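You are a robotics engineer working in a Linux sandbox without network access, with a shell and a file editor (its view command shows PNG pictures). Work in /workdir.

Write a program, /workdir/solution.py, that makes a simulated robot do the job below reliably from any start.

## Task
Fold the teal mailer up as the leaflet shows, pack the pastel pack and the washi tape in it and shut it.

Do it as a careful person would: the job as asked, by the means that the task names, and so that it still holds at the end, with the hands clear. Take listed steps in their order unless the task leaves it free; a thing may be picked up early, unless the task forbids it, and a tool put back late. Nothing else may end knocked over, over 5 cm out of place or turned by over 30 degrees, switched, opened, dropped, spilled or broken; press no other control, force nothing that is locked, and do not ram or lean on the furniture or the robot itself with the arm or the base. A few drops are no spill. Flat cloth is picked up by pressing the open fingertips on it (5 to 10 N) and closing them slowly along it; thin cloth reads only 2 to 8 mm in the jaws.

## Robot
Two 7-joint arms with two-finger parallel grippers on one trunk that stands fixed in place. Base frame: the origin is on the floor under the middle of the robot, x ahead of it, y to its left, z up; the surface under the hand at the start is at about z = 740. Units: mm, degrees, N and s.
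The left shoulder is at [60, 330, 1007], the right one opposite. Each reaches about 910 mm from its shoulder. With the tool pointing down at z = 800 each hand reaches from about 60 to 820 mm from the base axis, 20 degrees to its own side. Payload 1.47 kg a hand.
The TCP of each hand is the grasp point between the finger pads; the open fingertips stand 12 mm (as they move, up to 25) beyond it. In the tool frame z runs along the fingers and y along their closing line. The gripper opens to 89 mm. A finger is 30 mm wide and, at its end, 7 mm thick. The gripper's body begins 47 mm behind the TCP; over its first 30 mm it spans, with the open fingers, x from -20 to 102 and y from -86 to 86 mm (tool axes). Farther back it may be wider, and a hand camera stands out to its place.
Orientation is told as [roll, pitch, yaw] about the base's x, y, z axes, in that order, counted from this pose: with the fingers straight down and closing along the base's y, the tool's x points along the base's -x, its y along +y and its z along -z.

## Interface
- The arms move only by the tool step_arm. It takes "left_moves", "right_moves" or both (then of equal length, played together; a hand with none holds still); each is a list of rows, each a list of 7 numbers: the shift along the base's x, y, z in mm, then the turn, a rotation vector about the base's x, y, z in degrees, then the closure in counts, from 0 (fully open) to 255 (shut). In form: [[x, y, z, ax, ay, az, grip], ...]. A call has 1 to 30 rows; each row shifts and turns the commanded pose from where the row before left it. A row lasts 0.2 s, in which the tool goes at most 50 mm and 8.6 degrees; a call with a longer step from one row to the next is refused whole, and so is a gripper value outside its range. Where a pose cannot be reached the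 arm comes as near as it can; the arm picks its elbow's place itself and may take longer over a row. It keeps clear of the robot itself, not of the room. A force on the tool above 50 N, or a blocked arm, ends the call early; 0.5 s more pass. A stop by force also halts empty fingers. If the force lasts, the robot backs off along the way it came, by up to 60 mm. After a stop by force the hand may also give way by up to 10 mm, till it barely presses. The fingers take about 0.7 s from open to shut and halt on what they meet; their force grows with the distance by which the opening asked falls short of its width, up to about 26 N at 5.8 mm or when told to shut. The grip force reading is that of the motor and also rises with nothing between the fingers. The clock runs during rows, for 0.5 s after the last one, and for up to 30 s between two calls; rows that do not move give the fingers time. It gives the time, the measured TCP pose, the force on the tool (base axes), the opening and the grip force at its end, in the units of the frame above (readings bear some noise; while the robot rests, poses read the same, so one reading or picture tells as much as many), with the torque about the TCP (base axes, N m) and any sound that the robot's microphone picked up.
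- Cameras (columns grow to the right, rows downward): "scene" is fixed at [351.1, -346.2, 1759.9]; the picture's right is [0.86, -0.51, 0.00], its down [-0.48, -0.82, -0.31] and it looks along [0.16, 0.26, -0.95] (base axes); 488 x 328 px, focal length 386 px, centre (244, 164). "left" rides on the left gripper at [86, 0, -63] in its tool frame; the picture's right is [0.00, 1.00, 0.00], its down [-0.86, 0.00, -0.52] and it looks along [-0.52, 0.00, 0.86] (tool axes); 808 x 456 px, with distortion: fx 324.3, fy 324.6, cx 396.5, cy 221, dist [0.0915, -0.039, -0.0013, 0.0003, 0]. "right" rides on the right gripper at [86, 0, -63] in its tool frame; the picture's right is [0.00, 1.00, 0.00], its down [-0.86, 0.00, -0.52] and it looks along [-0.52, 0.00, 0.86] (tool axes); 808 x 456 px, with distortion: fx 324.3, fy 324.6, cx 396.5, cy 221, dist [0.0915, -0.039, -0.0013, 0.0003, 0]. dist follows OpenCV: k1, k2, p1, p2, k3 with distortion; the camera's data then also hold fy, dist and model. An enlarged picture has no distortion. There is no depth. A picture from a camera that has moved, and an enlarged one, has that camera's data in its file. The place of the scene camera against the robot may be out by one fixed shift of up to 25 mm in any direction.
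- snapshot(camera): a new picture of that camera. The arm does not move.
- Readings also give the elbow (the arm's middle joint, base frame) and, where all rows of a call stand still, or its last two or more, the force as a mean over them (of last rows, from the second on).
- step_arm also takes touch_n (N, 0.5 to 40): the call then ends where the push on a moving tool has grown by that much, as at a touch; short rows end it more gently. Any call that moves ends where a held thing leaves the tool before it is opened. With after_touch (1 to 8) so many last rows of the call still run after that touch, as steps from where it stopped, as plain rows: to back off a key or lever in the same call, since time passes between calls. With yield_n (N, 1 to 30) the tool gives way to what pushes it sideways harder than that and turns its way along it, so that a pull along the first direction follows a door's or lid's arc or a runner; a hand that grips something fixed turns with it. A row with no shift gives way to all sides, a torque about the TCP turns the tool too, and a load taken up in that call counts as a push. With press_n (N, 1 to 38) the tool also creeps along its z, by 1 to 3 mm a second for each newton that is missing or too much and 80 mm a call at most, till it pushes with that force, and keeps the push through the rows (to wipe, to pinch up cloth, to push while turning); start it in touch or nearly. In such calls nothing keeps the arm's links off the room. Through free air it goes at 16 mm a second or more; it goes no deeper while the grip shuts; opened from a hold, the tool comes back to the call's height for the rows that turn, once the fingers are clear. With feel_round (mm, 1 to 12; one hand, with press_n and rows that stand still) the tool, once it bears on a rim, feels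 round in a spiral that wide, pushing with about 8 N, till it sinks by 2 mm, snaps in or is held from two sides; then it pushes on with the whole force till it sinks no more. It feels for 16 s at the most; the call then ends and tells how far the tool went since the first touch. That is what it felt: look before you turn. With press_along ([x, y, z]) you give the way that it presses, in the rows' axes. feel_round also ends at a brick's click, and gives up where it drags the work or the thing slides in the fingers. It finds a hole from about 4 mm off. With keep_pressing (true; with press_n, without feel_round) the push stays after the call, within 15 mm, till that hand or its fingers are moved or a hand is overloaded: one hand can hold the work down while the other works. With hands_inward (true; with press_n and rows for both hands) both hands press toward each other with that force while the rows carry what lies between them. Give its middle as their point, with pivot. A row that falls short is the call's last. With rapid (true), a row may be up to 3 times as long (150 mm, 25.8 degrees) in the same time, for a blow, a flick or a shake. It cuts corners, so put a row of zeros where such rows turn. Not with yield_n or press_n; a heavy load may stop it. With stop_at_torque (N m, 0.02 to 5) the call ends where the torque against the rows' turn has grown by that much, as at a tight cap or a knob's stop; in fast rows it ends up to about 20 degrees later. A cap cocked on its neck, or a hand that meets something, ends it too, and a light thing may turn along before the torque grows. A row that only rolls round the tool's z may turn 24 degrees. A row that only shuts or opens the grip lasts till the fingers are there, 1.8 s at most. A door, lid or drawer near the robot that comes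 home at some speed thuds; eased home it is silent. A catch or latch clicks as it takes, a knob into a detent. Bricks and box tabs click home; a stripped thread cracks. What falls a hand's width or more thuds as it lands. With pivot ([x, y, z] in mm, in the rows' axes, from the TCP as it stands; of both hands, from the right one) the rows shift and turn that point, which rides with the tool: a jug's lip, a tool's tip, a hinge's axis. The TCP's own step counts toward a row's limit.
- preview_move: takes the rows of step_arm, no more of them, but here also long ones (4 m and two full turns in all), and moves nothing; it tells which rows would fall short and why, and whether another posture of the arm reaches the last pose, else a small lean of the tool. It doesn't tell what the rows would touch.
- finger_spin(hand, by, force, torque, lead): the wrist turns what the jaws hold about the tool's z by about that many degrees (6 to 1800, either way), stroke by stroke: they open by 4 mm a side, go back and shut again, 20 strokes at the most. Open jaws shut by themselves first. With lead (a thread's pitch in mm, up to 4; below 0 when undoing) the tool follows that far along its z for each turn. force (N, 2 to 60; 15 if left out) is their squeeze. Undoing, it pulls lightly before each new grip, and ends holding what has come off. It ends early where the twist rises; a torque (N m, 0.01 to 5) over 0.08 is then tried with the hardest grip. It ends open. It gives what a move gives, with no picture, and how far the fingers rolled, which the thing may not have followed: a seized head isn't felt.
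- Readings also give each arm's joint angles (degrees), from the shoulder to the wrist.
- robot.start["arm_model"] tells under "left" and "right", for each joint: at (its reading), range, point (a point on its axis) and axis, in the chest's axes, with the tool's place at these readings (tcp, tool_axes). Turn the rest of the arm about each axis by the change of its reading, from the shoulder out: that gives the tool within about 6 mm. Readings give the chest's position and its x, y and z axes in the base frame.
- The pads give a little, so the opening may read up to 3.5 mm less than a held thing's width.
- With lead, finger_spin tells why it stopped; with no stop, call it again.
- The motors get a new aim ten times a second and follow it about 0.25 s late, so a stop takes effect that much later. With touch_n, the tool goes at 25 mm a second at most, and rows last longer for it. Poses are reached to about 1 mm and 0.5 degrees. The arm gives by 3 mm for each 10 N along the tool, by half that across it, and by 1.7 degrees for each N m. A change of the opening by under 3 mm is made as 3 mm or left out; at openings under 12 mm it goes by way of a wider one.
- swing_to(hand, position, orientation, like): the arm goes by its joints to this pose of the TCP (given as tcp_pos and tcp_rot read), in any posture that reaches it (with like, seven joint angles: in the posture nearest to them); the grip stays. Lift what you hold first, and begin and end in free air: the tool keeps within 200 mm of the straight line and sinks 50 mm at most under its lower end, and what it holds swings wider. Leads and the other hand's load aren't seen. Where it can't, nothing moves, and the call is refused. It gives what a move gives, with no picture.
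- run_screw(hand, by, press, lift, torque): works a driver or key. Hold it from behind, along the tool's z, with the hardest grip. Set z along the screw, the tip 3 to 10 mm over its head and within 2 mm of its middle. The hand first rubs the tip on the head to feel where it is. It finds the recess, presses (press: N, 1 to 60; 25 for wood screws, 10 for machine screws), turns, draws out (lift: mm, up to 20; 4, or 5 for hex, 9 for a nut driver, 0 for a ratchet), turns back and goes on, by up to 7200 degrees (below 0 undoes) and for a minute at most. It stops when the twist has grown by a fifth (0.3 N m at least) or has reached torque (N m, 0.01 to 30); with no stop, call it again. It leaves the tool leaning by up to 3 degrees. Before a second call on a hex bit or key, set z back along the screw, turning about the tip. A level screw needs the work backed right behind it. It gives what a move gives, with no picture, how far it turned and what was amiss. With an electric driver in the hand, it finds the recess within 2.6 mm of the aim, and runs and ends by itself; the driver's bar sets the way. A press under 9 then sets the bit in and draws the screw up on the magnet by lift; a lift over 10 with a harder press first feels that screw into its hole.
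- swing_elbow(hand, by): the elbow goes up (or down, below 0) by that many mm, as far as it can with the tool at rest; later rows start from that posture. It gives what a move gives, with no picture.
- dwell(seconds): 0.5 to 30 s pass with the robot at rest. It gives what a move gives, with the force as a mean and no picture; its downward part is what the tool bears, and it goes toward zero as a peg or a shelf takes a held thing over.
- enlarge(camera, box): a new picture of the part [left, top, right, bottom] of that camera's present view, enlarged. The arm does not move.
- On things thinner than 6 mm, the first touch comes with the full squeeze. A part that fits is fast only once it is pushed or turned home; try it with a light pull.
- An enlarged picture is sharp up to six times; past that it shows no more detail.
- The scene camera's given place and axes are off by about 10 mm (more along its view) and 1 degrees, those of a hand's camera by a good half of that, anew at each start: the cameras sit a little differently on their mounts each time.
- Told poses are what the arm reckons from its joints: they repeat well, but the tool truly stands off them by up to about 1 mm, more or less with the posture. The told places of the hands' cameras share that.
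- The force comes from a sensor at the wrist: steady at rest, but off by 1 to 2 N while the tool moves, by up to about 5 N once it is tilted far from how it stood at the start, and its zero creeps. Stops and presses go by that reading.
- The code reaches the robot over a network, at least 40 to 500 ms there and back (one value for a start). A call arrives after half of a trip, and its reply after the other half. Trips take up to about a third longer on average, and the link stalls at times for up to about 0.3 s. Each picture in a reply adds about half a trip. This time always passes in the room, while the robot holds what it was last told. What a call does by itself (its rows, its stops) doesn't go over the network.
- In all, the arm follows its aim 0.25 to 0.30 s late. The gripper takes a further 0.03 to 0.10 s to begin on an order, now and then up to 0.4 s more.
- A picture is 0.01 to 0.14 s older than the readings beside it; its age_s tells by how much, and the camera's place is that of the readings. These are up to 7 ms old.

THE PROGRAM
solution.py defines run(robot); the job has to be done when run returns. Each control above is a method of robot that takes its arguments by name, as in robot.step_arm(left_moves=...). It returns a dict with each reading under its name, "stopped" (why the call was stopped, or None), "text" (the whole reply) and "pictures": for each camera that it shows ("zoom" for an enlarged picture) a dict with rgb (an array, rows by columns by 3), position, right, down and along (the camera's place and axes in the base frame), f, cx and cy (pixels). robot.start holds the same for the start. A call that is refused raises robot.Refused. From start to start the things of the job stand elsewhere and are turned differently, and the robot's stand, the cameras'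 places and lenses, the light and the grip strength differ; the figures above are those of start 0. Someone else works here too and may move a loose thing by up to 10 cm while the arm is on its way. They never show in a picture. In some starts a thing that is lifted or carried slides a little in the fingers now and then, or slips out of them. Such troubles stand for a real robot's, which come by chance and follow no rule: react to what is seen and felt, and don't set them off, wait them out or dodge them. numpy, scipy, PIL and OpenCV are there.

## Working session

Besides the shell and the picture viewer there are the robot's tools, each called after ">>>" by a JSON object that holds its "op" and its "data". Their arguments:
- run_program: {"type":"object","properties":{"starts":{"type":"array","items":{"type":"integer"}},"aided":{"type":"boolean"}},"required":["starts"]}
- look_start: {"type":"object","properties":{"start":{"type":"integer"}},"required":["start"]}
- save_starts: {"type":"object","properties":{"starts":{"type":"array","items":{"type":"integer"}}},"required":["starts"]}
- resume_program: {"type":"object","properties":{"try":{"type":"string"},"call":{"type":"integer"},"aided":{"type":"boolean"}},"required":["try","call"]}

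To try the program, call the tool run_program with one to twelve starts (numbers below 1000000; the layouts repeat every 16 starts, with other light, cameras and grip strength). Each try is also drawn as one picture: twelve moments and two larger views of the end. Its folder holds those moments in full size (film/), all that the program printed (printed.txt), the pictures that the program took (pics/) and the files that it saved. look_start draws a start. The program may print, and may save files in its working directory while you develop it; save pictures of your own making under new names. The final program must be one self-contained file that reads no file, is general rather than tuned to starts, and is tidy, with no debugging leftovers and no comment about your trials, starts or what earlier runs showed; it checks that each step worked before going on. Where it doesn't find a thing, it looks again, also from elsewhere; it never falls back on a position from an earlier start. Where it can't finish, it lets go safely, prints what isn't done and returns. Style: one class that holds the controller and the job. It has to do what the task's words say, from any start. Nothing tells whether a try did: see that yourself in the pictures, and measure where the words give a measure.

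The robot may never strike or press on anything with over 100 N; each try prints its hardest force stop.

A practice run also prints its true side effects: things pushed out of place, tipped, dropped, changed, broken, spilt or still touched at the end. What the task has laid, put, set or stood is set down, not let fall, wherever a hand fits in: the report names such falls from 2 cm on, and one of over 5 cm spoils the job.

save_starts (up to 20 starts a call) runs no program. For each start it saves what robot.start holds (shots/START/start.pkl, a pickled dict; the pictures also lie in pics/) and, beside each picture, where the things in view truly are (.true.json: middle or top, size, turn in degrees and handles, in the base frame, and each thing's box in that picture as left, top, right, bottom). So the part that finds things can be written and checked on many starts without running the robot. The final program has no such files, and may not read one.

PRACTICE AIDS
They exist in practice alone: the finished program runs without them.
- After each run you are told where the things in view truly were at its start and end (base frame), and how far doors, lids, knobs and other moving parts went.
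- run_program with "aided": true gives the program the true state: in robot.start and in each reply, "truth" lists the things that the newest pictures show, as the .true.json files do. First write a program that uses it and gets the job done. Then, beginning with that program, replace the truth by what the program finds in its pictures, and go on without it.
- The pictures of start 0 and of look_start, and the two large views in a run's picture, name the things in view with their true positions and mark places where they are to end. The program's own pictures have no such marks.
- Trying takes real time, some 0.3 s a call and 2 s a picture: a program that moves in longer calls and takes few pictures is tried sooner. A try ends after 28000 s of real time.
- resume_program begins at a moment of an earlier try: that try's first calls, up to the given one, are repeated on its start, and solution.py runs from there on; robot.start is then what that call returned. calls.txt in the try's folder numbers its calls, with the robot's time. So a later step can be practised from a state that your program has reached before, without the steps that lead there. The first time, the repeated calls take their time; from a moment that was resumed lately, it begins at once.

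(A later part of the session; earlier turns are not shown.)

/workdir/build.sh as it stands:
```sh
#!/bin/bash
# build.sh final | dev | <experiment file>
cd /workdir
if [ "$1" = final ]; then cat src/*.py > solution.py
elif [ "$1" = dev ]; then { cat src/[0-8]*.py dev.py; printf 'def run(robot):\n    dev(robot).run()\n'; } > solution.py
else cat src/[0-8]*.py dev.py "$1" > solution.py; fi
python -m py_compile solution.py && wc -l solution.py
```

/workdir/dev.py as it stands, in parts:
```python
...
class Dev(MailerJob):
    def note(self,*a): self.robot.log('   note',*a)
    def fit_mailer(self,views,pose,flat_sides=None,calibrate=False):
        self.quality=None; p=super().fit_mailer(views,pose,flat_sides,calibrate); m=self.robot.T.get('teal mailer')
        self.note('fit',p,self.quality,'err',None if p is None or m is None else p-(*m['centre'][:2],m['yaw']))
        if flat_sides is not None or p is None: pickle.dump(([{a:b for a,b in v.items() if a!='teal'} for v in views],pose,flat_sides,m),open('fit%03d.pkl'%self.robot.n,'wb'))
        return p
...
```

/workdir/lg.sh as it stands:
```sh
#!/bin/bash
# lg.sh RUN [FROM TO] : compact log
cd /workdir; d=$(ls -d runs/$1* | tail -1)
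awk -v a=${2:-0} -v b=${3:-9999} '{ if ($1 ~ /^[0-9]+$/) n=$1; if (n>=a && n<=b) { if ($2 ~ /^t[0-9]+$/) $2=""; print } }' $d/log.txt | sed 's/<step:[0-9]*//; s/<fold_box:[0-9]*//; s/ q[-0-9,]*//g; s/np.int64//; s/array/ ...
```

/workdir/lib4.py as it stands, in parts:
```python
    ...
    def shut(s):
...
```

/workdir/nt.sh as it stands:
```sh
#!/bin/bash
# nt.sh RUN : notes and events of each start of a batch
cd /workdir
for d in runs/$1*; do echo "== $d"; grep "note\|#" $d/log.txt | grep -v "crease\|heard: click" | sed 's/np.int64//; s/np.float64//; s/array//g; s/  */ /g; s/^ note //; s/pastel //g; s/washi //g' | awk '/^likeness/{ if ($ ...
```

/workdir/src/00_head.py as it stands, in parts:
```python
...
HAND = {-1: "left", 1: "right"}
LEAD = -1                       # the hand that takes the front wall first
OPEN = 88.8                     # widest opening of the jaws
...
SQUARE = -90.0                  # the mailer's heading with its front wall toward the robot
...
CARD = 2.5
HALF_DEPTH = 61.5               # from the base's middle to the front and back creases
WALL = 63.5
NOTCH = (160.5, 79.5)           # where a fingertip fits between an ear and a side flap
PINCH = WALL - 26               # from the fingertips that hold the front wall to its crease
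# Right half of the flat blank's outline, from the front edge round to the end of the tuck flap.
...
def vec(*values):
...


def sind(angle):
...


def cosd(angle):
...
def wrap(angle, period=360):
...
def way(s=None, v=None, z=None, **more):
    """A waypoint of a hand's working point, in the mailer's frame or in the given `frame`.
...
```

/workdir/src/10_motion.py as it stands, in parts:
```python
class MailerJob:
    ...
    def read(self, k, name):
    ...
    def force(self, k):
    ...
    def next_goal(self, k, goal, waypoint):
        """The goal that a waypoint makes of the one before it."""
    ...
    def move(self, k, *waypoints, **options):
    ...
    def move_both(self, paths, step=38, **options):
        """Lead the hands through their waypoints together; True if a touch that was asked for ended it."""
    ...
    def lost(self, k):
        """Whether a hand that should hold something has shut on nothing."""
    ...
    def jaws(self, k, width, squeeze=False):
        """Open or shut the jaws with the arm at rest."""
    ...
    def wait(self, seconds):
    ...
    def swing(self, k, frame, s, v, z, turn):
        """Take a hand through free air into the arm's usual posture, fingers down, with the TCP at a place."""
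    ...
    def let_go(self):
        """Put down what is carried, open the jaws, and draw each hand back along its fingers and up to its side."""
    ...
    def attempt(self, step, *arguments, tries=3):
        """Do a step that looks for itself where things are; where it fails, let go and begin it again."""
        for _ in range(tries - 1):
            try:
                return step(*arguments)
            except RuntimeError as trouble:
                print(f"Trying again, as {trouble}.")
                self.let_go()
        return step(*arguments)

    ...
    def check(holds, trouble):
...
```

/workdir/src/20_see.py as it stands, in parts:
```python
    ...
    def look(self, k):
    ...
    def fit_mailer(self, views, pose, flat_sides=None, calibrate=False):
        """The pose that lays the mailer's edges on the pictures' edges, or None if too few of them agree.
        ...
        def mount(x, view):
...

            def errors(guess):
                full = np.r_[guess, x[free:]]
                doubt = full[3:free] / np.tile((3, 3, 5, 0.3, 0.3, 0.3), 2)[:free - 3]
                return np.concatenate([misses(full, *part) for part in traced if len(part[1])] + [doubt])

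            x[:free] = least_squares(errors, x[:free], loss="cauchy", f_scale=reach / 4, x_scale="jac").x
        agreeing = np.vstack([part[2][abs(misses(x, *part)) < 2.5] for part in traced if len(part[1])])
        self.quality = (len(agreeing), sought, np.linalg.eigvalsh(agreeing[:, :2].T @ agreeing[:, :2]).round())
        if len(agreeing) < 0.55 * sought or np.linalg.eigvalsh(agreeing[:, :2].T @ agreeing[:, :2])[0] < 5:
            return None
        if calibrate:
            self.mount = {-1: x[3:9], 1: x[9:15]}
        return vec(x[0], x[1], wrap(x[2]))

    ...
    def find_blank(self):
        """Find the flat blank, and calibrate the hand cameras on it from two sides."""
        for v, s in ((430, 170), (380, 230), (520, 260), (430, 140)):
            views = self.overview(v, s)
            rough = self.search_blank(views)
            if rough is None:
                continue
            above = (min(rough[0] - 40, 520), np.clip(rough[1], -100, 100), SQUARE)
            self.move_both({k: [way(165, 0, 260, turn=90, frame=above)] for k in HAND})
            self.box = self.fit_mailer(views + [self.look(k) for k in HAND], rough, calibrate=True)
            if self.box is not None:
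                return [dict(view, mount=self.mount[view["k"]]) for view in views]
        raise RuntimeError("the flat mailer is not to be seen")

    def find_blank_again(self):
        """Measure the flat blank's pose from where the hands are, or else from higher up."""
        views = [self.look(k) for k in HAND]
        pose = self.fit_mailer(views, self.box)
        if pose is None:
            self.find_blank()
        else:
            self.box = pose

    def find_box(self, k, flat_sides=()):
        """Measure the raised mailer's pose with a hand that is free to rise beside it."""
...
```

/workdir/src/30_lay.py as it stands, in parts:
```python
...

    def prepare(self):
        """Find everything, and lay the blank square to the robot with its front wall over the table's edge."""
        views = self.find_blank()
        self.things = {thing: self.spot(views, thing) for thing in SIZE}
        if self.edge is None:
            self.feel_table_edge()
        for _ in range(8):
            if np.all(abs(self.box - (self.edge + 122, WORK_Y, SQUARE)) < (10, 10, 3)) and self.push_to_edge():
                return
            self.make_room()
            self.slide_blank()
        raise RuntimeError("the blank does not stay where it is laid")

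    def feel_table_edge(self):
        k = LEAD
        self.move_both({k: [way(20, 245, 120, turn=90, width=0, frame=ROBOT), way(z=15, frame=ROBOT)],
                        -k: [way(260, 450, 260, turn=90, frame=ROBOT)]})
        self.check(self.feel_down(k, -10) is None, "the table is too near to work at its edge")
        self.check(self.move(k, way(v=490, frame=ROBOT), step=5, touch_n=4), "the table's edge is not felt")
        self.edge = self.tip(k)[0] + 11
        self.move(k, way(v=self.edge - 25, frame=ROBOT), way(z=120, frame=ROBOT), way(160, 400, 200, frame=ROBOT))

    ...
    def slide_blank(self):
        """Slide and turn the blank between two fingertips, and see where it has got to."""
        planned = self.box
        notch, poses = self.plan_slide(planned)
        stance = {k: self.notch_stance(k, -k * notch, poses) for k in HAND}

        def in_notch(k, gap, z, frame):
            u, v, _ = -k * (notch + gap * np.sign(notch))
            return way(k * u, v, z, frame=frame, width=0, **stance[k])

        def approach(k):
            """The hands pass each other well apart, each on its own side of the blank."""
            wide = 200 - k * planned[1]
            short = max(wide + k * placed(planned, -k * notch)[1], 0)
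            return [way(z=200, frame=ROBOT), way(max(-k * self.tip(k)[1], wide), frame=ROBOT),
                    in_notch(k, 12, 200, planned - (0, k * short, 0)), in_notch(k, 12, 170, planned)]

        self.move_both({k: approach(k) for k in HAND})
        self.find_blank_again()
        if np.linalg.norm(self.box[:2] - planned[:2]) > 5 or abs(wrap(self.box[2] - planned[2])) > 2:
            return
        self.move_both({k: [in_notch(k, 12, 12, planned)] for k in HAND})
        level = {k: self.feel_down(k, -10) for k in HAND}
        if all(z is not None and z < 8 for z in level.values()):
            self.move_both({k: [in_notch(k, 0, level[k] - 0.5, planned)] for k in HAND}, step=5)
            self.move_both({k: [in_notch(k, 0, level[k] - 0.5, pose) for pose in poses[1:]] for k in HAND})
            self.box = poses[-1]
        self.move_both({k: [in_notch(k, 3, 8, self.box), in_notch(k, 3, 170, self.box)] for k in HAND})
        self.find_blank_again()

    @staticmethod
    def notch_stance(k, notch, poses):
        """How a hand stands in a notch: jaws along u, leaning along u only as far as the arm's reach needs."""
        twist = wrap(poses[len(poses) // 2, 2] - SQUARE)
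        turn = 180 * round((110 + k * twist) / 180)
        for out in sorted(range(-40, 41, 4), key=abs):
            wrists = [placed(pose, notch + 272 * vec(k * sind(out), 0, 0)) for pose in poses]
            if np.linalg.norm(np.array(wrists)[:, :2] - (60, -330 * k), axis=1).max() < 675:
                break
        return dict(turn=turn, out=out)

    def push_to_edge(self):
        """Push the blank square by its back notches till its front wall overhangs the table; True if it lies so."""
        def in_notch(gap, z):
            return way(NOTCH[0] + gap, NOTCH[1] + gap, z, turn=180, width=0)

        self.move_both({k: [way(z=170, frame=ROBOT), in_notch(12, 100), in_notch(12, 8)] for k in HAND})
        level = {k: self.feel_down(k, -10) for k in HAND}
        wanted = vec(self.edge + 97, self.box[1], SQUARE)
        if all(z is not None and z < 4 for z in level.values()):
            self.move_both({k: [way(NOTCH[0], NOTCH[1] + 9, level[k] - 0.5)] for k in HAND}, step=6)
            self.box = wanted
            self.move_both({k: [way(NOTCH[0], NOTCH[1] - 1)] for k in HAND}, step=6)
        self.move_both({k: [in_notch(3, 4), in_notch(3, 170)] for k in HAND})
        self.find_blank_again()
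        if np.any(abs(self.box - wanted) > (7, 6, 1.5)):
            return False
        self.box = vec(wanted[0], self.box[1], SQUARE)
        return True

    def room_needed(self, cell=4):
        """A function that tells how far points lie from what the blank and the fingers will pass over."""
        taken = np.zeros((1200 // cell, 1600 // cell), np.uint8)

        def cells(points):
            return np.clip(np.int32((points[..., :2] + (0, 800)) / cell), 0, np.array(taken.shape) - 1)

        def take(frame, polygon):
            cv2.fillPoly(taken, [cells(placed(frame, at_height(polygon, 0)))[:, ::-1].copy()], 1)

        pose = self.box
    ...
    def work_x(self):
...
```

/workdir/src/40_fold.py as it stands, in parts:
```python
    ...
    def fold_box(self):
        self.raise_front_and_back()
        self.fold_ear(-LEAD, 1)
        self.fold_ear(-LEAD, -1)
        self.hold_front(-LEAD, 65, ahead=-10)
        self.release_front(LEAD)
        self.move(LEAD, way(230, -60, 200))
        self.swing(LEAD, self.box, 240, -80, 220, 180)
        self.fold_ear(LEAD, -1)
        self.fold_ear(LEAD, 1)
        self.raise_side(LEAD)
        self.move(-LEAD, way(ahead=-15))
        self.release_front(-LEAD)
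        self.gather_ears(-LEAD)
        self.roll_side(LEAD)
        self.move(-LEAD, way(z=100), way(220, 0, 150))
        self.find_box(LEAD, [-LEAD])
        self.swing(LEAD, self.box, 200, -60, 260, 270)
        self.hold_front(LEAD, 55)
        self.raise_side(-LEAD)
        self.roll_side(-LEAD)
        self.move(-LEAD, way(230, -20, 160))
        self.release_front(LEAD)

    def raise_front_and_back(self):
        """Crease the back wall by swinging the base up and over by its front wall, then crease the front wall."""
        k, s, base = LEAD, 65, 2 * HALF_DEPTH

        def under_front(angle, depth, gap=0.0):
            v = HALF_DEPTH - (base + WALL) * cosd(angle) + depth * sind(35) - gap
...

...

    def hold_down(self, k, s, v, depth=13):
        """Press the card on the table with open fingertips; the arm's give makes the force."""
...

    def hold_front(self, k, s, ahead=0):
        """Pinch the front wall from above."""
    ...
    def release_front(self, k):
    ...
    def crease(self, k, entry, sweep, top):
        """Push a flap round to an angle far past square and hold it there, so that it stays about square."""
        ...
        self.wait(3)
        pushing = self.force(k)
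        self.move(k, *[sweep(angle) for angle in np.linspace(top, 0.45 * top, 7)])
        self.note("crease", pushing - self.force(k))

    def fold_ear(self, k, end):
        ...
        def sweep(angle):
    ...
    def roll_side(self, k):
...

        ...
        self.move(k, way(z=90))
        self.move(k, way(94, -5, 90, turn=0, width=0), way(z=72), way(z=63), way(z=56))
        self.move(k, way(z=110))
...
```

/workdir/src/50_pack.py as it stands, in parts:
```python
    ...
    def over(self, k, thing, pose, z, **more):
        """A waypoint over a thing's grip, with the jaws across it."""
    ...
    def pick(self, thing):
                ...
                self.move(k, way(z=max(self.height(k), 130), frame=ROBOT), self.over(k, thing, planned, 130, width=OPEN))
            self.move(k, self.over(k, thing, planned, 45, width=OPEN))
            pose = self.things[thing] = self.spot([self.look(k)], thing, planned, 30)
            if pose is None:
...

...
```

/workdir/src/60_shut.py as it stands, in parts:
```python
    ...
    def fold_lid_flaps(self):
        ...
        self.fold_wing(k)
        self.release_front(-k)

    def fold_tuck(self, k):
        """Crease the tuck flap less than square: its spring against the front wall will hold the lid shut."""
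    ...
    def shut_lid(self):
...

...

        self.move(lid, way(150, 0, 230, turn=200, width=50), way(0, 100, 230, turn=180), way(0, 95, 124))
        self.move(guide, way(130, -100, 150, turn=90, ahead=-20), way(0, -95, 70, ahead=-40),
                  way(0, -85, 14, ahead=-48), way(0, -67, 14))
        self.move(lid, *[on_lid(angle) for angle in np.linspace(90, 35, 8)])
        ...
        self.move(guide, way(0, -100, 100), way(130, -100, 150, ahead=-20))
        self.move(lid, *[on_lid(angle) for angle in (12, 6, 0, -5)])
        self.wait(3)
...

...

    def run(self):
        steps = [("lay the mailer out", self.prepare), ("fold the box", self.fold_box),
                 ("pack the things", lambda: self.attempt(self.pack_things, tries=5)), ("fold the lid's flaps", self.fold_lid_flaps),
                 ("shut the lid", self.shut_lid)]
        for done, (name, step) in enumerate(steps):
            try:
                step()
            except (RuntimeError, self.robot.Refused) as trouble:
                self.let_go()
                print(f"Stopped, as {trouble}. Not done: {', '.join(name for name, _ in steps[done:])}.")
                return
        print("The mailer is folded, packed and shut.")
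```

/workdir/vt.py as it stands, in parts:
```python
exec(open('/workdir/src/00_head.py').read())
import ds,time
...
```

```bash
cd /workdir && cp -r src src_bak059 && python - <<'E'
import re
def sub(f,a,b):
    s=open(f).read(); assert s.count(a)==1,(f,a,s.count(a)); open(f,'w').write(s.replace(a,b))
sub('src/20_see.py','''        self.quality = (len(agreeing), sought, np.linalg.eigvalsh(agreeing[:, :2].T @ agreeing[:, :2]).round())
''','')
sub('src/20_see.py','''calibrate the hand cameras on it from two sides."""''','''calibrate the hand cameras on it from three sides; the first two views."""''')
sub('src/20_see.py','''            self.move_both({k: [way(165, 0, 260, turn=90, frame=above)] for k in HAND})
            self.box = self.fit_mailer(views + [self.look(k) for k in HAND], rough, calibrate=True)
            if self.box is not None:
                return [dict(view, mount=self.mount[view["k"]]) for view in views]
''','''            for ahead, turn in ((0, 90), (60, 180)):
                self.move_both({k: [way(165, ahead, 260, turn=turn, frame=above)] for k in HAND})
                views += [self.look(k) for k in HAND]
            self.box = self.fit_mailer(views, rough, calibrate=True)
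            if self.box is not None:
                return [dict(view, mount=self.mount[view["k"]]) for view in views[:2]]
''')
sub('src/20_see.py','''        """Measure the flat blank's pose from where the hands are, or else from higher up."""
        views = [self.look(k) for k in HAND]
        pose = self.fit_mailer(views, self.box)
        if pose is None:
            self.find_blank()
        else:
            self.box = pose
''','''        """Measure the flat blank's pose from where the hands are (True), or else from higher up (False)."""
        self.box = self.fit_mailer([self.look(k) for k in HAND], self.box)
        if self.box is not None:
            return True
        self.find_blank()
        return False
''')
sub('src/30_lay.py','''        self.find_blank_again()
        if np.linalg.norm(self.box[:2] - planned[:2]) > 5 or abs(wrap(self.box[2] - planned[2])) > 2:
            return
''','''        in_place = self.find_blank_again()
        if np.linalg.norm(self.box[:2] - planned[:2]) > 5 or abs(wrap(self.box[2] - planned[2])) > 2:
            return
        if not in_place:
            self.move_both({k: approach(k) for k in HAND})
''')
sub('src/40_fold.py','way(94, -5, 90, turn=0, width=0)','way(92, -5, 90, turn=0, width=0)')
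sub('src/40_fold.py','''        pushing = self.force(k)
        self.move(k, *[sweep(angle) for angle in np.linspace(top, 0.45 * top, 7)])
        self.note("crease", pushing - self.force(k))
''','''        pushing, pressed = self.force(k), self.goal[k]
        back = self.next_goal(k, pressed, sweep(top - 10))[:3] - pressed[:3]
        self.move(k, *[sweep(angle) for angle in np.linspace(top, 0.45 * top, 7)])
        self.wait(1)
        self.note("crease", pushing - self.force(k), round((pushing - self.force(k)) @ back / np.linalg.norm(back), 2))
''')
E
sed -i 's/self.quality=None; //; s/p,self.quality,/p,/' dev.py && ./build.sh dev
```

```text
1115 solution.py
```

```bash
cd /workdir && python - <<'E'
def sub(f,a,b):
    s=open(f).read(); assert s.count(a)==1,(f,a,s.count(a)); open(f,'w').write(s.replace(a,b))
sub('src/00_head.py','''WALL = 63.5
''','''WALL = 63.5
BASE = 2 * HALF_DEPTH
''')
sub('src/30_lay.py','def prepare(self):','def lay_out(self):')
s=open('src/40_fold.py').read()
a=s.index('    def raise_front_and_back'); b=s.index('    def hold_down')
new='''    @staticmethod
    def swung(angle, ahead, radius=BASE):
        """A waypoint of the hand that pinches the front wall, with the base swung up about the back crease."""
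        return way(FRONT_GRIP, HALF_DEPTH - radius * cosd(angle), 1.5 + radius * sind(angle),
                   turn=270, ahead=ahead, deep=PINCH)

    def take_blank(self):
        """Lay the blank out; one hand holds its back wall down, the other lifts the front wall and pinches it."""
        def under_front(angle, depth, gap=0.0):
            return way(FRONT_GRIP, HALF_DEPTH - (BASE + WALL) * cosd(angle) + depth * sind(35) - gap,
                       (BASE + WALL) * sind(angle) - depth * cosd(35), turn=270, ahead=-35, finger=1, width=60)

        k = LEAD
        self.lay_out()
        self.move_both({k: [way(105, -40, 90, turn=270, ahead=-10, finger=1, width=60), under_front(0, -30, 15)],
                        -k: [way(115, 100, 60, turn=180, width=OPEN)]})
        self.hold_down(-k, 115, 100)
        self.move(k, under_front(0, 18, 15), under_front(0, 18, 3), step=15)
        self.move(k, *[under_front(angle, 18 + angle / 7) for angle in np.linspace(0, 55, 13)])
        self.move(k, {**self.swung(55, -35), **way(width=CARD, squeeze=True)}, step=7)
        self.jaws(k, CARD, squeeze=True)
        self.check(not self.lost(k), "the front wall is not in the jaws")

    def raise_front_and_back(self):
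        """Crease the back wall by swinging the base up and over by its front wall, then crease the front wall."""
        k, radius = LEAD, BASE
        self.move(k, *[self.swung(angle, angle - 90) for angle in np.linspace(55, 82, 8)])
        while self.force(k)[2] < 7 and radius > BASE - 9:
            radius -= 1.5
            self.move(k, self.swung(82, -8, radius))
        self.move(-k, way(115, 104, 14), way(125, 140, 60), way(260, 150, 160, turn=150))
        self.move(k, *[self.swung(angle, max(angle - 100, 0) / 4, radius) for angle in np.linspace(82, 132, 10)])
        self.wait(3.5)
        self.move(k, *[self.swung(angle, np.interp(angle, (80, 100, 132), (-35, -15, 8)), radius)
                       for angle in np.linspace(132, 80, 12)])
        self.move(k, *[way(v=HALF_DEPTH - 140 * cosd(angle), z=3 + BASE * sind(angle), ahead=-min(angle, 45) * 7 / 9)
                       for angle in np.linspace(75, 0, 13)])
        self.box = vec(self.work_x(), self.box[1], SQUARE)
        self.move(k, way(FRONT_GRIP, -HALF_DEPTH, CARD, turn=270, deep=PINCH), step=20)
        self.move(k, way(ahead=32))
        self.wait(3.5)
        self.move(k, way(ahead=-10))
        self.check(not self.lost(k), "the front wall has left the jaws")

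'''
s=s[:a]+new+s[b:]
s=s.replace('self.hold_front(-LEAD, 65, ahead=-10)','self.hold_front(-LEAD, FRONT_GRIP, ahead=-10)')
open('src/40_fold.py','w').write(s)
sub('src/00_head.py','''PINCH = WALL - 26 ''','''FRONT_GRIP = 65.0               # how far off its middle the front wall is pinched
PINCH = WALL - 26 ''')
sub('src/50_pack.py','''            self.move(k, self.over(k, thing, planned, 45, width=OPEN))
''','''            blocked = self.move(k, self.over(k, thing, planned, 45, width=OPEN), touch_n=12)
            self.check(not blocked, f"there is no room for the hand at the {thing}")
''')
sub('src/60_shut.py','''        k = LEAD
        self.swing(k, self.box, 260, -30, 280, 270)
''','''        k = LEAD
        self.find_box(k)
        self.move(k, way(260, -30))
        self.swing(k, self.box, 260, -30, 280, 270)
''')
sub('src/60_shut.py','''        self.release_front(-k)
''','''        self.release_front(-k)
        self.move(-k, way(260, -30, 230))
''')
sub('src/60_shut.py','''        self.move(lid, way(150, 0, 230, turn=200, width=50), way(0, 100, 230, turn=180), way(0, 95, 124))
        self.move(guide, way(130, -100, 150, turn=90, ahead=-20), way(0, -95, 70, ahead=-40),
''','''        self.find_box(guide)
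        self.move(guide, way(190, -70, 280, turn=60, width=0))
        self.move(lid, way(150, 0, 230, turn=200, width=50), way(0, 100, 230, turn=180), way(0, 95, 124))
        self.move(guide, way(130, -100, 150, turn=90, ahead=-20), way(0, -95, 70, ahead=-40),
''')
sub('src/60_shut.py','for angle in (12, 6, 0, -5)])','for angle in (12, 6, 0, -5)], touch_n=15)')
s=open('src/60_shut.py').read()
a=s.index('    def run(self):')
s=s[:a]+'''    def run(self):
        steps = [("lay the mailer out", self.take_blank, 3), ("fold the box", self.fold_box, 1),
                 ("pack the things", self.pack_things, 5), ("fold the lid's flaps", self.fold_lid_flaps, 2),
                 ("shut the lid", self.shut_lid, 3)]
        for done, (_, step, tries) in enumerate(steps):
            try:
                self.attempt(step, tries=tries)
            except (RuntimeError, self.robot.Refused) as trouble:
                self.let_go()
                print(f"Giving up: {trouble}. Not done: {', '.join(name for name, *_ in steps[done:])}.")
                return
        print("The mailer is folded, packed and shut.")


'''
open('src/60_shut.py','w').write(s)
sub('src/10_motion.py','print(f"Trying again, as {trouble}.")','print(f"Trying again: {trouble}.")')
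E
./build.sh dev
```

```text
1129 solution.py
```

>>> {"op": "run_program", "data": {"starts": [51,67,70,76], "aided": true}}

```text
start 51: the program ran to its end; ended at 621 s after 245 calls; force stops 0; side effects: none; picture: runs/060_start51/film.png
truly, at the start (base frame, mm): teal mailer middle [610.0, 40.0, 741.0], turned 162.0 degrees; pastel pack middle [549.0, 288.0, 749.0], turned -2.0 degrees; teal mailer inside top [609.0, 37.0, 743.0], turned 162.0 degrees; washi tape middle [521.0, -327.0, 749.0], turned -58.0 degrees; teal mailer left lid wing middle [657.0, -170.0, 741.0], turned to 0.0 degrees (shut 90.0, open 0.0); teal mailer tuck flap middle [525.0, -218.0, 741.0], turned to -0.0 degrees (shut 90.0, open 0.0); teal mailer lid middle [552.0, -135.0, 741.0], turned to 0.0 degrees (shut 90.0, open 0.0); teal mailer right inner wall middle [421.0, 103.0, 741.0], turned to 0.0 degrees (shut 90.0, open 0.0); teal mailer right wall top middle [453.0, 92.0, 741.0], turned to 0.0 degrees (shut 90.0, open 0.0); teal mailer right front ear middle [522.0, 166.0, 741.0], turned to -0.0 degrees (shut 90.0, open 0.0); teal mailer right outer wall middle [487.0, 81.0, 741.0], turned to 0.0 degrees (shut 90.0, open 0.0); teal mailer left back ear middle [698.0, -85.0, 741.0], turned to 0.0 degrees (shut 90.0, open 0.0); teal mailer back wall middle [581.0, -48.0, 741.0], turned to -0.0 degrees (shut 90.0, open 0.0); teal mailer right lid wing middle [447.0, -101.0, 741.0], turned to 0.0 degrees (shut 90.0, open 0.0); teal mailer right back ear middle [465.0, -8.0, 741.0], turned to 0.0 degrees (shut 90.0, open 0.0); teal mailer front wall middle [639.0, 128.0, 741.0], turned to 0.0 degrees (shut 90.0, open 0.0)
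truly, at the end (base frame, mm): teal mailer middle [495.0, -44.0, 741.0], turned -90.0 degrees; pastel pack middle [497.0, 8.0, 752.0], turned -90.0 degrees; teal mailer inside top [499.0, -44.0, 743.0], turned -90.0 degrees; washi tape middle [488.0, -61.0, 752.0], turned -28.0 degrees; teal mailer left wall top middle [494.0, 51.0, 805.0], turned to 89.3 degrees (shut 90.0, open 0.0); teal mailer left lid wing middle [495.0, 43.0, 779.0], turned to 89.1 degrees (shut 90.0, open 0.0); teal mailer left outer wall middle [494.0, 54.0, 773.0], turned to 89.6 degrees (shut 90.0, open 0.0); teal mailer left inner wall middle [494.0, 47.0, 774.0], turned to 90.1 degrees (shut 90.0, open 0.0); teal mailer right wall top middle [495.0, -140.0, 805.0], turned to 87.1 degrees (shut 90.0, open 0.0); teal mailer front wall middle [433.0, -45.0, 773.0], turned to 89.4 degrees (shut 90.0, open 0.0); teal mailer tuck flap middle [436.0, -45.0, 772.0], turned to 88.1 degrees (shut 90.0, open 0.0); teal mailer lid middle [496.0, -44.0, 802.0], turned to 91.5 degrees (shut 90.0, open 0.0); teal mailer right outer wall middle [495.0, -143.0, 773.0], turned to 89.6 degrees (shut 90.0, open 0.0); teal mailer right lid wing middle [496.0, -131.0, 779.0], turned to 91.4 degrees (shut 90.0, open 0.0); teal mailer right inner wall middle [495.0, -136.0, 774.0], turned to 92.3 degrees (shut 90.0, open 0.0); teal mailer back wall middle [556.0, -44.0, 773.0], turned to 90.7 degrees (shut 90.0, open 0.0)
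truly, parts that move: teal mailer left lid wing turns from 90 (shut) to 0 (open) degrees: 0 at the start, -0.4 to 153.5 on the way, 89.1 at the end; teal mailer tuck flap turns from 90 (shut) to 0 (open) degrees: -0 at the start, -0 to 131.6 on the way, 88.1 at the end; teal mailer lid turns from 90 (shut) to 0 (open) degrees: 0 at the start, -3.5 to 91.5 on the way, 91.5 at the end; teal mailer right inner wall turns from 90 (shut) to 0 (open) degrees: 0 at the start, 0 to 110.2 on the way, 92.3 at the end; teal mailer right wall top turns from 90 (shut) to 0 (open) degrees: 0 at the start, 0 to 99.7 on the way, 87.1 at the end; teal mailer right front ear turns from 90 (shut) to 0 (open) degrees: -0 at the start, -0 to 155.3 on the way, 89.5 at the end; teal mailer right outer wall turns from 90 (shut) to 0 (open) degrees: 0 at the start, -0.7 to 90.4 on the way, 89.6 at the end; teal mailer left back ear turns from 90 (shut) to 0 (open) degrees: 0 at the start, 0 to 146.3 on the way, 89.5 at the end
The mailer is folded, packed and shut.

start 67: the program ran to its end; ended at 538 s after 245 calls; force stops 0; side effects: none; picture: runs/060_start67/film.png
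truly, at the start (base frame, mm): teal mailer middle [610.0, 40.0, 741.0], turned 162.0 degrees; pastel pack middle [549.0, 288.0, 749.0], turned -2.0 degrees; teal mailer inside top [609.0, 37.0, 743.0], turned 162.0 degrees; washi tape middle [521.0, -327.0, 749.0], turned -58.0 degrees; teal mailer right front ear middle [522.0, 166.0, 741.0], turned to -0.0 degrees (shut 90.0, open 0.0); teal mailer front wall middle [639.0, 128.0, 741.0], turned to 0.0 degrees (shut 90.0, open 0.0); teal mailer right lid wing middle [447.0, -101.0, 741.0], turned to 0.0 degrees (shut 90.0, open 0.0); teal mailer tuck flap middle [525.0, -218.0, 741.0], turned to -0.0 degrees (shut 90.0, open 0.0); teal mailer lid middle [552.0, -135.0, 741.0], turned to 0.0 degrees (shut 90.0, open 0.0); teal mailer right outer wall middle [487.0, 81.0, 741.0], turned to 0.0 degrees (shut 90.0, open 0.0); teal mailer right wall top middle [453.0, 92.0, 741.0], turned to 0.0 degrees (shut 90.0, open 0.0); teal mailer right inner wall middle [421.0, 103.0, 741.0], turned to 0.0 degrees (shut 90.0, open 0.0); teal mailer right back ear middle [465.0, -8.0, 741.0], turned to 0.0 degrees (shut 90.0, open 0.0); teal mailer left front ear middle [755.0, 89.0, 741.0], turned to -0.0 degrees (shut 90.0, open 0.0); teal mailer back wall middle [581.0, -48.0, 741.0], turned to -0.0 degrees (shut 90.0, open 0.0); teal mailer left lid wing middle [657.0, -170.0, 741.0], turned to 0.0 degrees (shut 90.0, open 0.0)
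truly, at the end (base frame, mm): teal mailer middle [488.0, -46.0, 741.0], turned -90.0 degrees; pastel pack middle [491.0, 6.0, 752.0], turned -90.0 degrees; teal mailer inside top [492.0, -46.0, 743.0], turned -90.0 degrees; washi tape middle [478.0, -63.0, 752.0], turned -19.0 degrees; teal mailer left wall top middle [488.0, 50.0, 805.0], turned to 90.4 degrees (shut 90.0, open 0.0); teal mailer left lid wing middle [489.0, 42.0, 779.0], turned to 89.1 degrees (shut 90.0, open 0.0); teal mailer left outer wall middle [488.0, 53.0, 773.0], turned to 89.6 degrees (shut 90.0, open 0.0); teal mailer left inner wall middle [488.0, 46.0, 773.0], turned to 88.9 degrees (shut 90.0, open 0.0); teal mailer right wall top middle [487.0, -141.0, 805.0], turned to 86.1 degrees (shut 90.0, open 0.0); teal mailer front wall middle [426.0, -45.0, 773.0], turned to 89.3 degrees (shut 90.0, open 0.0); teal mailer tuck flap middle [429.0, -45.0, 772.0], turned to 88.1 degrees (shut 90.0, open 0.0); teal mailer lid middle [488.0, -46.0, 802.0], turned to 91.5 degrees (shut 90.0, open 0.0); teal mailer right outer wall middle [487.0, -144.0, 773.0], turned to 89.6 degrees (shut 90.0, open 0.0); teal mailer right lid wing middle [488.0, -132.0, 779.0], turned to 91.8 degrees (shut 90.0, open 0.0); teal mailer right inner wall middle [487.0, -137.0, 774.0], turned to 93.2 degrees (shut 90.0, open 0.0); teal mailer back wall middle [549.0, -46.0, 773.0], turned to 90.7 degrees (shut 90.0, open 0.0)
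truly, parts that move: teal mailer right front ear turns from 90 (shut) to 0 (open) degrees: -0 at the start, -0 to 149.5 on the way, 89.5 at the end; teal mailer front wall turns from 90 (shut) to 0 (open) degrees: 0 at the start, -31.3 to 121.1 on the way, 89.3 at the end; teal mailer right lid wing turns from 90 (shut) to 0 (open) degrees: 0 at the start, 0 to 160.2 on the way, 91.8 at the end; teal mailer tuck flap turns from 90 (shut) to 0 (open) degrees: -0 at the start, -0 to 132.4 on the way, 88.1 at the end; teal mailer lid turns from 90 (shut) to 0 (open) degrees: 0 at the start, -3.4 to 91.5 on the way, 91.5 at the end; teal mailer right outer wall turns from 90 (shut) to 0 (open) degrees: 0 at the start, -1.1 to 90.4 on the way, 89.6 at the end; teal mailer right wall top turns from 90 (shut) to 0 (open) degrees: 0 at the start, 0 to 99.6 on the way, 86.1 at the end; teal mailer right inner wall turns from 90 (shut) to 0 (open) degrees: 0 at the start, 0 to 108.9 on the way, 93.2 at the end
The mailer is folded, packed and shut.

start 70: the program ran to its end; ended at 541 s after 233 calls; force stops 0; side effects: none; picture: runs/060_start70/film.png
truly, at the start (base frame, mm): teal mailer middle [578.0, 28.0, 741.0], turned -54.0 degrees; pastel pack middle [531.0, 381.0, 749.0], turned 167.0 degrees; teal mailer inside top [582.0, 30.0, 743.0], turned -54.0 degrees; washi tape middle [543.0, -285.0, 749.0], turned -82.0 degrees; teal mailer right front ear middle [577.0, -125.0, 741.0], turned to -0.0 degrees (shut 90.0, open 0.0); teal mailer left inner wall middle [460.0, 189.0, 741.0], turned to 0.0 degrees (shut 90.0, open 0.0); teal mailer left wall top middle [481.0, 161.0, 741.0], turned to 0.0 degrees (shut 90.0, open 0.0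); teal mailer front wall middle [504.0, -27.0, 741.0], turned to 0.0 degrees (shut 90.0, open 0.0); teal mailer left outer wall middle [501.0, 133.0, 741.0], turned to 0.0 degrees (shut 90.0, open 0.0); teal mailer left front ear middle [432.0, 72.0, 741.0], turned to -0.0 degrees (shut 90.0, open 0.0); teal mailer left back ear middle [580.0, 181.0, 741.0], turned to 0.0 degrees (shut 90.0, open 0.0); teal mailer right outer wall middle [656.0, -77.0, 741.0], turned to 0.0 degrees (shut 90.0, open 0.0); teal mailer right wall top middle [676.0, -105.0, 741.0], turned to 0.0 degrees (shut 90.0, open 0.0); teal mailer right inner wall middle [697.0, -132.0, 741.0], turned to 0.0 degrees (shut 90.0, open 0.0); teal mailer left lid wing middle [662.0, 227.0, 741.0], turned to 0.0 degrees (shut 90.0, open 0.0); teal mailer back wall middle [654.0, 83.0, 741.0], turned to -0.0 degrees (shut 90.0, open 0.0)
truly, at the end (base frame, mm): teal mailer middle [488.0, -44.0, 741.0], turned -89.0 degrees; pastel pack middle [490.0, 9.0, 752.0], turned 90.0 degrees; teal mailer inside top [492.0, -44.0, 743.0], turned -89.0 degrees; washi tape middle [481.0, -61.0, 752.0], turned -51.0 degrees; teal mailer left wall top middle [487.0, 52.0, 805.0], turned to 89.1 degrees (shut 90.0, open 0.0); teal mailer left lid wing middle [488.0, 44.0, 779.0], turned to 89.1 degrees (shut 90.0, open 0.0); teal mailer left outer wall middle [487.0, 55.0, 773.0], turned to 89.6 degrees (shut 90.0, open 0.0); teal mailer left inner wall middle [487.0, 48.0, 774.0], turned to 90.2 degrees (shut 90.0, open 0.0); teal mailer right wall top middle [489.0, -139.0, 805.0], turned to 88.2 degrees (shut 90.0, open 0.0); teal mailer front wall middle [426.0, -44.0, 773.0], turned to 89.3 degrees (shut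 90.0, open 0.0); teal mailer tuck flap middle [430.0, -44.0, 772.0], turned to 88.1 degrees (shut 90.0, open 0.0); teal mailer lid middle [489.0, -44.0, 802.0], turned to 91.5 degrees (shut 90.0, open 0.0); teal mailer right outer wall middle [489.0, -142.0, 773.0], turned to 89.6 degrees (shut 90.0, open 0.0); teal mailer right lid wing middle [490.0, -131.0, 779.0], turned to 89.7 degrees (shut 90.0, open 0.0); teal mailer right inner wall middle [489.0, -135.0, 774.0], turned to 91.1 degrees (shut 90.0, open 0.0); teal mailer back wall middle [549.0, -43.0, 773.0], turned to 90.7 degrees (shut 90.0, open 0.0)
truly, parts that move: teal mailer right front ear turns from 90 (shut) to 0 (open) degrees: -0 at the start, -0 to 155 on the way, 89.5 at the end; teal mailer left inner wall turns from 90 (shut) to 0 (open) degrees: 0 at the start, 0 to 109.9 on the way, 90.2 at the end; teal mailer left wall top turns from 90 (shut) to 0 (open) degrees: 0 at the start, 0 to 99 on the way, 89.1 at the end; teal mailer front wall turns from 90 (shut) to 0 (open) degrees: 0 at the start, -32.6 to 121.3 on the way, 89.3 at the end; teal mailer left outer wall turns from 90 (shut) to 0 (open) degrees: 0 at the start, -2.9 to 90.5 on the way, 89.6 at the end; teal mailer left front ear turns from 90 (shut) to 0 (open) degrees: -0 at the start, -0 to 154.5 on the way, 89.5 at the end; teal mailer left back ear turns from 90 (shut) to 0 (open) degrees: 0 at the start, 0 to 148.2 on the way, 89.6 at the end; teal mailer right outer wall turns from 90 (shut) to 0 (open) degrees: 0 at the start, -0.3 to 90.4 on the way, 89.6 at the end
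The mailer is folded, packed and shut.

start 76: the program ran to its end; ended at 493 s after 225 calls; force stops 0; side effects: none; picture: runs/060_start76/film.png
truly, at the start (base frame, mm): teal mailer middle [499.0, -70.0, 741.0], turned -113.0 degrees; pastel pack middle [458.0, 291.0, 749.0], turned 122.0 degrees; teal mailer inside top [502.0, -72.0, 743.0], turned -113.0 degrees; washi tape middle [463.0, -376.0, 749.0], turned -82.0 degrees; teal mailer left front ear middle [461.0, 78.0, 741.0], turned to -0.0 degrees (shut 90.0, open 0.0); teal mailer left inner wall middle [575.0, 114.0, 741.0], turned to 0.0 degrees (shut 90.0, open 0.0); teal mailer left wall top middle [562.0, 82.0, 741.0], turned to 0.0 degrees (shut 90.0, open 0.0); teal mailer left outer wall middle [549.0, 50.0, 741.0], turned to 0.0 degrees (shut 90.0, open 0.0); teal mailer front wall middle [413.0, -34.0, 741.0], turned to 0.0 degrees (shut 90.0, open 0.0); teal mailer left back ear middle [630.0, 8.0, 741.0], turned to 0.0 degrees (shut 90.0, open 0.0); teal mailer back wall middle [585.0, -106.0, 741.0], turned to -0.0 degrees (shut 90.0, open 0.0); teal mailer right front ear middle [367.0, -148.0, 741.0], turned to -0.0 degrees (shut 90.0, open 0.0); teal mailer left lid wing middle [712.0, -40.0, 741.0], turned to 0.0 degrees (shut 90.0, open 0.0); teal mailer right outer wall middle [448.0, -190.0, 741.0], turned to 0.0 degrees (shut 90.0, open 0.0)
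truly, at the end (base frame, mm): teal mailer middle [487.0, -46.0, 741.0], turned -90.0 degrees; pastel pack middle [492.0, 6.0, 752.0], turned 89.0 degrees; teal mailer inside top [491.0, -46.0, 743.0], turned -90.0 degrees; washi tape middle [477.0, -63.0, 752.0], turned -52.0 degrees; teal mailer left wall top middle [488.0, 49.0, 805.0], turned to 84.7 degrees (shut 90.0, open 0.0); teal mailer left lid wing middle [488.0, 41.0, 779.0], turned to 89.1 degrees (shut 90.0, open 0.0); teal mailer left outer wall middle [488.0, 52.0, 773.0], turned to 89.6 degrees (shut 90.0, open 0.0); teal mailer left inner wall middle [488.0, 45.0, 774.0], turned to 94.6 degrees (shut 90.0, open 0.0); teal mailer right wall top middle [486.0, -141.0, 805.0], turned to 88.2 degrees (shut 90.0, open 0.0); teal mailer front wall middle [425.0, -46.0, 773.0], turned to 89.3 degrees (shut 90.0, open 0.0); teal mailer tuck flap middle [428.0, -46.0, 772.0], turned to 88.4 degrees (shut 90.0, open 0.0); teal mailer lid middle [487.0, -46.0, 802.0], turned to 91.2 degrees (shut 90.0, open 0.0); teal mailer right outer wall middle [486.0, -145.0, 773.0], turned to 89.6 degrees (shut 90.0, open 0.0); teal mailer right lid wing middle [486.0, -133.0, 779.0], turned to 90.1 degrees (shut 90.0, open 0.0); teal mailer right inner wall middle [486.0, -138.0, 774.0], turned to 91.1 degrees (shut 90.0, open 0.0); teal mailer back wall middle [548.0, -47.0, 773.0], turned to 91.0 degrees (shut 90.0, open 0.0)
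truly, parts that move: teal mailer left front ear turns from 90 (shut) to 0 (open) degrees: -0 at the start, -0 to 155.7 on the way, 89.5 at the end; teal mailer left inner wall turns from 90 (shut) to 0 (open) degrees: 0 at the start, 0 to 110.3 on the way, 94.6 at the end; teal mailer left wall top turns from 90 (shut) to 0 (open) degrees: 0 at the start, 0 to 91.1 on the way, 84.7 at the end; teal mailer left outer wall turns from 90 (shut) to 0 (open) degrees: 0 at the start, -2.4 to 90.5 on the way, 89.6 at the end; teal mailer front wall turns from 90 (shut) to 0 (open) degrees: 0 at the start, -30 to 120.4 on the way, 89.3 at the end; teal mailer left back ear turns from 90 (shut) to 0 (open) degrees: 0 at the start, 0 to 147.4 on the way, 89.6 at the end; teal mailer back wall turns from 90 (shut) to 0 (open) degrees: -0 at the start, -0 to 127.4 on the way, 91 at the end; teal mailer right front ear turns from 90 (shut) to 0 (open) degrees: -0 at the start, -0 to 154.8 on the way, 89.5 at the end
The mailer is folded, packed and shut.
```

```bash
cd /workdir && ./nt.sh 060; for d in runs/060*; do echo $d $(grep "note crease" $d/log.txt | awk '{printf "%s ", $NF}'); done; ./lg.sh 060_start76 | grep roll_side
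```

```text
== runs/060_start51
[ 0.3 1.8 -0. ];p0.94 p0.96 t0.81 t0.82 [-0.5 2.1 -0.4];[-1.1 1.4 0. ];[1.3 0.6 0.3];[-2.1 1.2 0.3];[-1.7 0.5 0.1];[ 4.3 -0.1 -0.2];[ 3.8 0.4 -0.2];p0.95 p0.83 held1.8 [ 4.3 -0.1 -0.2];p0.91 pack [-13.3 2.3 0.2];[ 4.3 0.2 -0.2];p0.94 pack [-51.8 1.5 -0. ];t0.82 t0.77 held-0.4 [ 1.7 0.8 -0.2];p0.98 pack [-52.4 2.4 -0. ];t0.97 tape [ 17.6 -8.6 -88.4];[ 4.3 0.1 -0.1];[ 4.1 -0.2 0.3];
== runs/060_start67
[ 1.1 1.4 -0. ];p0.96 p0.97 t0.72 t0.82 t0.83 [-0.4 1.4 -0.4];[-0.5 0.8 0.2];[1.3 0.2 0.4];[ 0.4 1. -0.1];[-1.3 -0.4 0.3];[ 3. 0.8 -0.1];[2.5 0.7 0. ];p0.96 p0.84 held1.7 [ 2.5 -0.1 0.1];p0.94 pack [-14. 2.7 0.4];[2. 0.4 0. ];p0.95 pack [-51.6 2.9 -0. ];t0.82 t0.75 held1.1 [ 1.5 0.8 -0.1];p0.98 pack [-51.6 3. -0. ];t0.96 tape [ 16.8 -10.1 -88.3];[ 2.1 0.5 -0. ];[ 2.7 0.1 -0.1];
== runs/060_start70
[1. 0.1 0.3];p0.91 p0.45 t0.75 t0.8 t0.84 [ 1.4 -0.2 0.5];[ 0.1 -0.1 0.3];[-1. 0. -0.2];[ 1.9 -0.4 0. ];[ 1.6 -0.6 0.3];p0.95 p0.85 held1.7 [ 1.3 -0.3 0.2];p0.95 pack [-12.1 1.6 0.4];[ 1.3 -0.2 0.2];p0.92 pack [-53.5 2.3 0.2];t0.84 t0.76 held-1.3 [ 0.2 0.5 -0.1];p0.96 pack [-53.1 2.3 -0. ];t0.97 tape [ 17.6 -8.9 -89.6];[ 1.2 -0.3 0.2];[ 2.2 -0. 0.4];
== runs/060_start76
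[ 1.2 -0.5 0.3];p0.95 p0.93 t0.69 [ 0.8 -0.3 0.2];[ 0.4 -0.6 0.2];[ 0.4 -0.7 -0.1];[ 2.3 -0.4 -0.2];[ 2.7 -0.8 -0.2];p0.94 p0.86 held0.0 [ 2. 0.2 -0.2];p0.94 pack [-13.3 3.4 0. ];[ 2.1 -0.1 -0.2];p0.93 pack [-52.2 3.6 0.2];t0.79 t0.75 held-0.6 [ 1.8 0. -0.3];p0.98 pack [-52.1 4.1 -0.1];t0.96 tape [ 17.2 -11.9 -89. ];[ 2.1 0.1 -0.1];[ 2.2 -0. -0.2];
runs/060_start51 1.3 0.67 0.61 1.1 3.33 2.67 1.16
runs/060_start67 1.56 0.84 0.56 0.9 3.24 1.35 1.91
runs/060_start70 0.76 0.77 0.47 0.6 2.97 3.34 1.83
runs/060_start76 0.8 0.53 0.84 0.7 2.98 3.58 1.65
98 roll_side:833 L 96,-5,96 F1.1,-0.4,-0.2 w59.9 R 97,4,53 F0.2,0.2,6.0 w30.0 | d1,1,-1 lbe=90 low=90 lwt=20
99 roll_side:833 L 44,-6,41 F-0.0,0.0,2.5 w60.3 R 96,4,53 F0.5,-0.0,6.7 w30.0 | d1,-0,-1 liw=28 lwt=89
100 roll_side:835 L 69,-5,17 F-1.8,0.9,0.0 w40.7 R 96,4,52 F0.5,0.1,6.0 w30.0 | d1,1,-1 liw=65 lwt=91
101 roll_side:837 L 81,-6,22 F-1.7,-0.7,0.3 w27.4 | d0,1,-1 liw=83 lwt=84
102 roll_side:841 L 92,-6,25 F2.0,-1.8,-1.1 w9.6 R 96,4,52 F0.5,-0.0,6.3 w30.0 | d0,1,-1 liw=110 lwt=70 rbe=84
103 roll_side:843 L 92,-3,15 F6.8,-3.0,14.1 w9.6 R 96,4,52 F0.3,-0.1,6.0 w30.0 | d0,2,-1 liw=102 lwt=78
104 jaws:312<roll_side:846 L 87,-3,15 F0.4,-0.3,-0.2 w15.5 R 96,4,52 F0.2,-0.2,6.4 w30.0 | d0,2,-1
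105 roll_side:841 L 92,-6,25 F2.0,-1.8,0.0 w9.6 R 97,4,52 F0.8,-0.0,6.2 w30.0 | d0,2,-1
106 roll_side:843 L 90,-4,16 F3.5,-2.1,14.3 w9.6 | d2,3,-1 fw=86 liw=100 lwt=80 #heard: click, click
107 jaws:312<roll_side:847 L 72,-4,17 F0.3,0.0,0.0 w39.6 | d2,3,0
108 roll_side:848 L 74,-5,91 F0.6,-0.2,-0.2 w39.6 | d2,3,0 bw=89
109 roll_side:849 L 91,-5,65 F5.4,-4.4,18.0 w0.0 | d2,3,0 liw=94 lwt=85
110 roll_side:850 L 93,-5,111 F0.5,-0.1,-0.1 w0.0 | d2,3,-1
124 roll_side:833 R 96,-5,95 F1.7,0.1,-0.1 w59.9 | d-1,-0,0 riw=4 rwt=19
125 roll_side:833 R 44,-4,41 F0.3,0.1,2.4 w60.3 | d-0,1,0 riw=15 rwt=100
126 roll_side:835 R 68,-5,16 F-1.6,-0.0,-0.3 w40.0 | d1,-0,-1 riw=55
127 roll_side:837 R 81,-5,21 F-2.6,-0.4,-0.5 w27.8 | d3,-0,-1 riw=79 rwt=85
128 roll_side:841 R 92,-5,24 F0.9,0.3,-1.3 w9.6 | d-0,-0,0 riw=106 rwt=75
129 roll_side:843 R 91,-2,15 F2.0,-2.0,11.8 w9.6 | d-1,1,0 riw=99 rwt=81 #heard: click, click
130 jaws:312<roll_side:847 R 74,-3,16 F0.3,0.0,-0.2 w39.6 | d-0,-0,0
131 roll_side:848 R 75,-5,90 F0.4,0.0,0.0 w39.6 | d-0,-0,0
132 roll_side:849 R 91,-4,65 F2.3,-6.7,17.4 w0.0 | d-1,1,0 riw=91 rwt=88
133 roll_side:850 R 92,-5,110 F0.3,0.2,-0.1 w0.0 | d-0,-0,0
```

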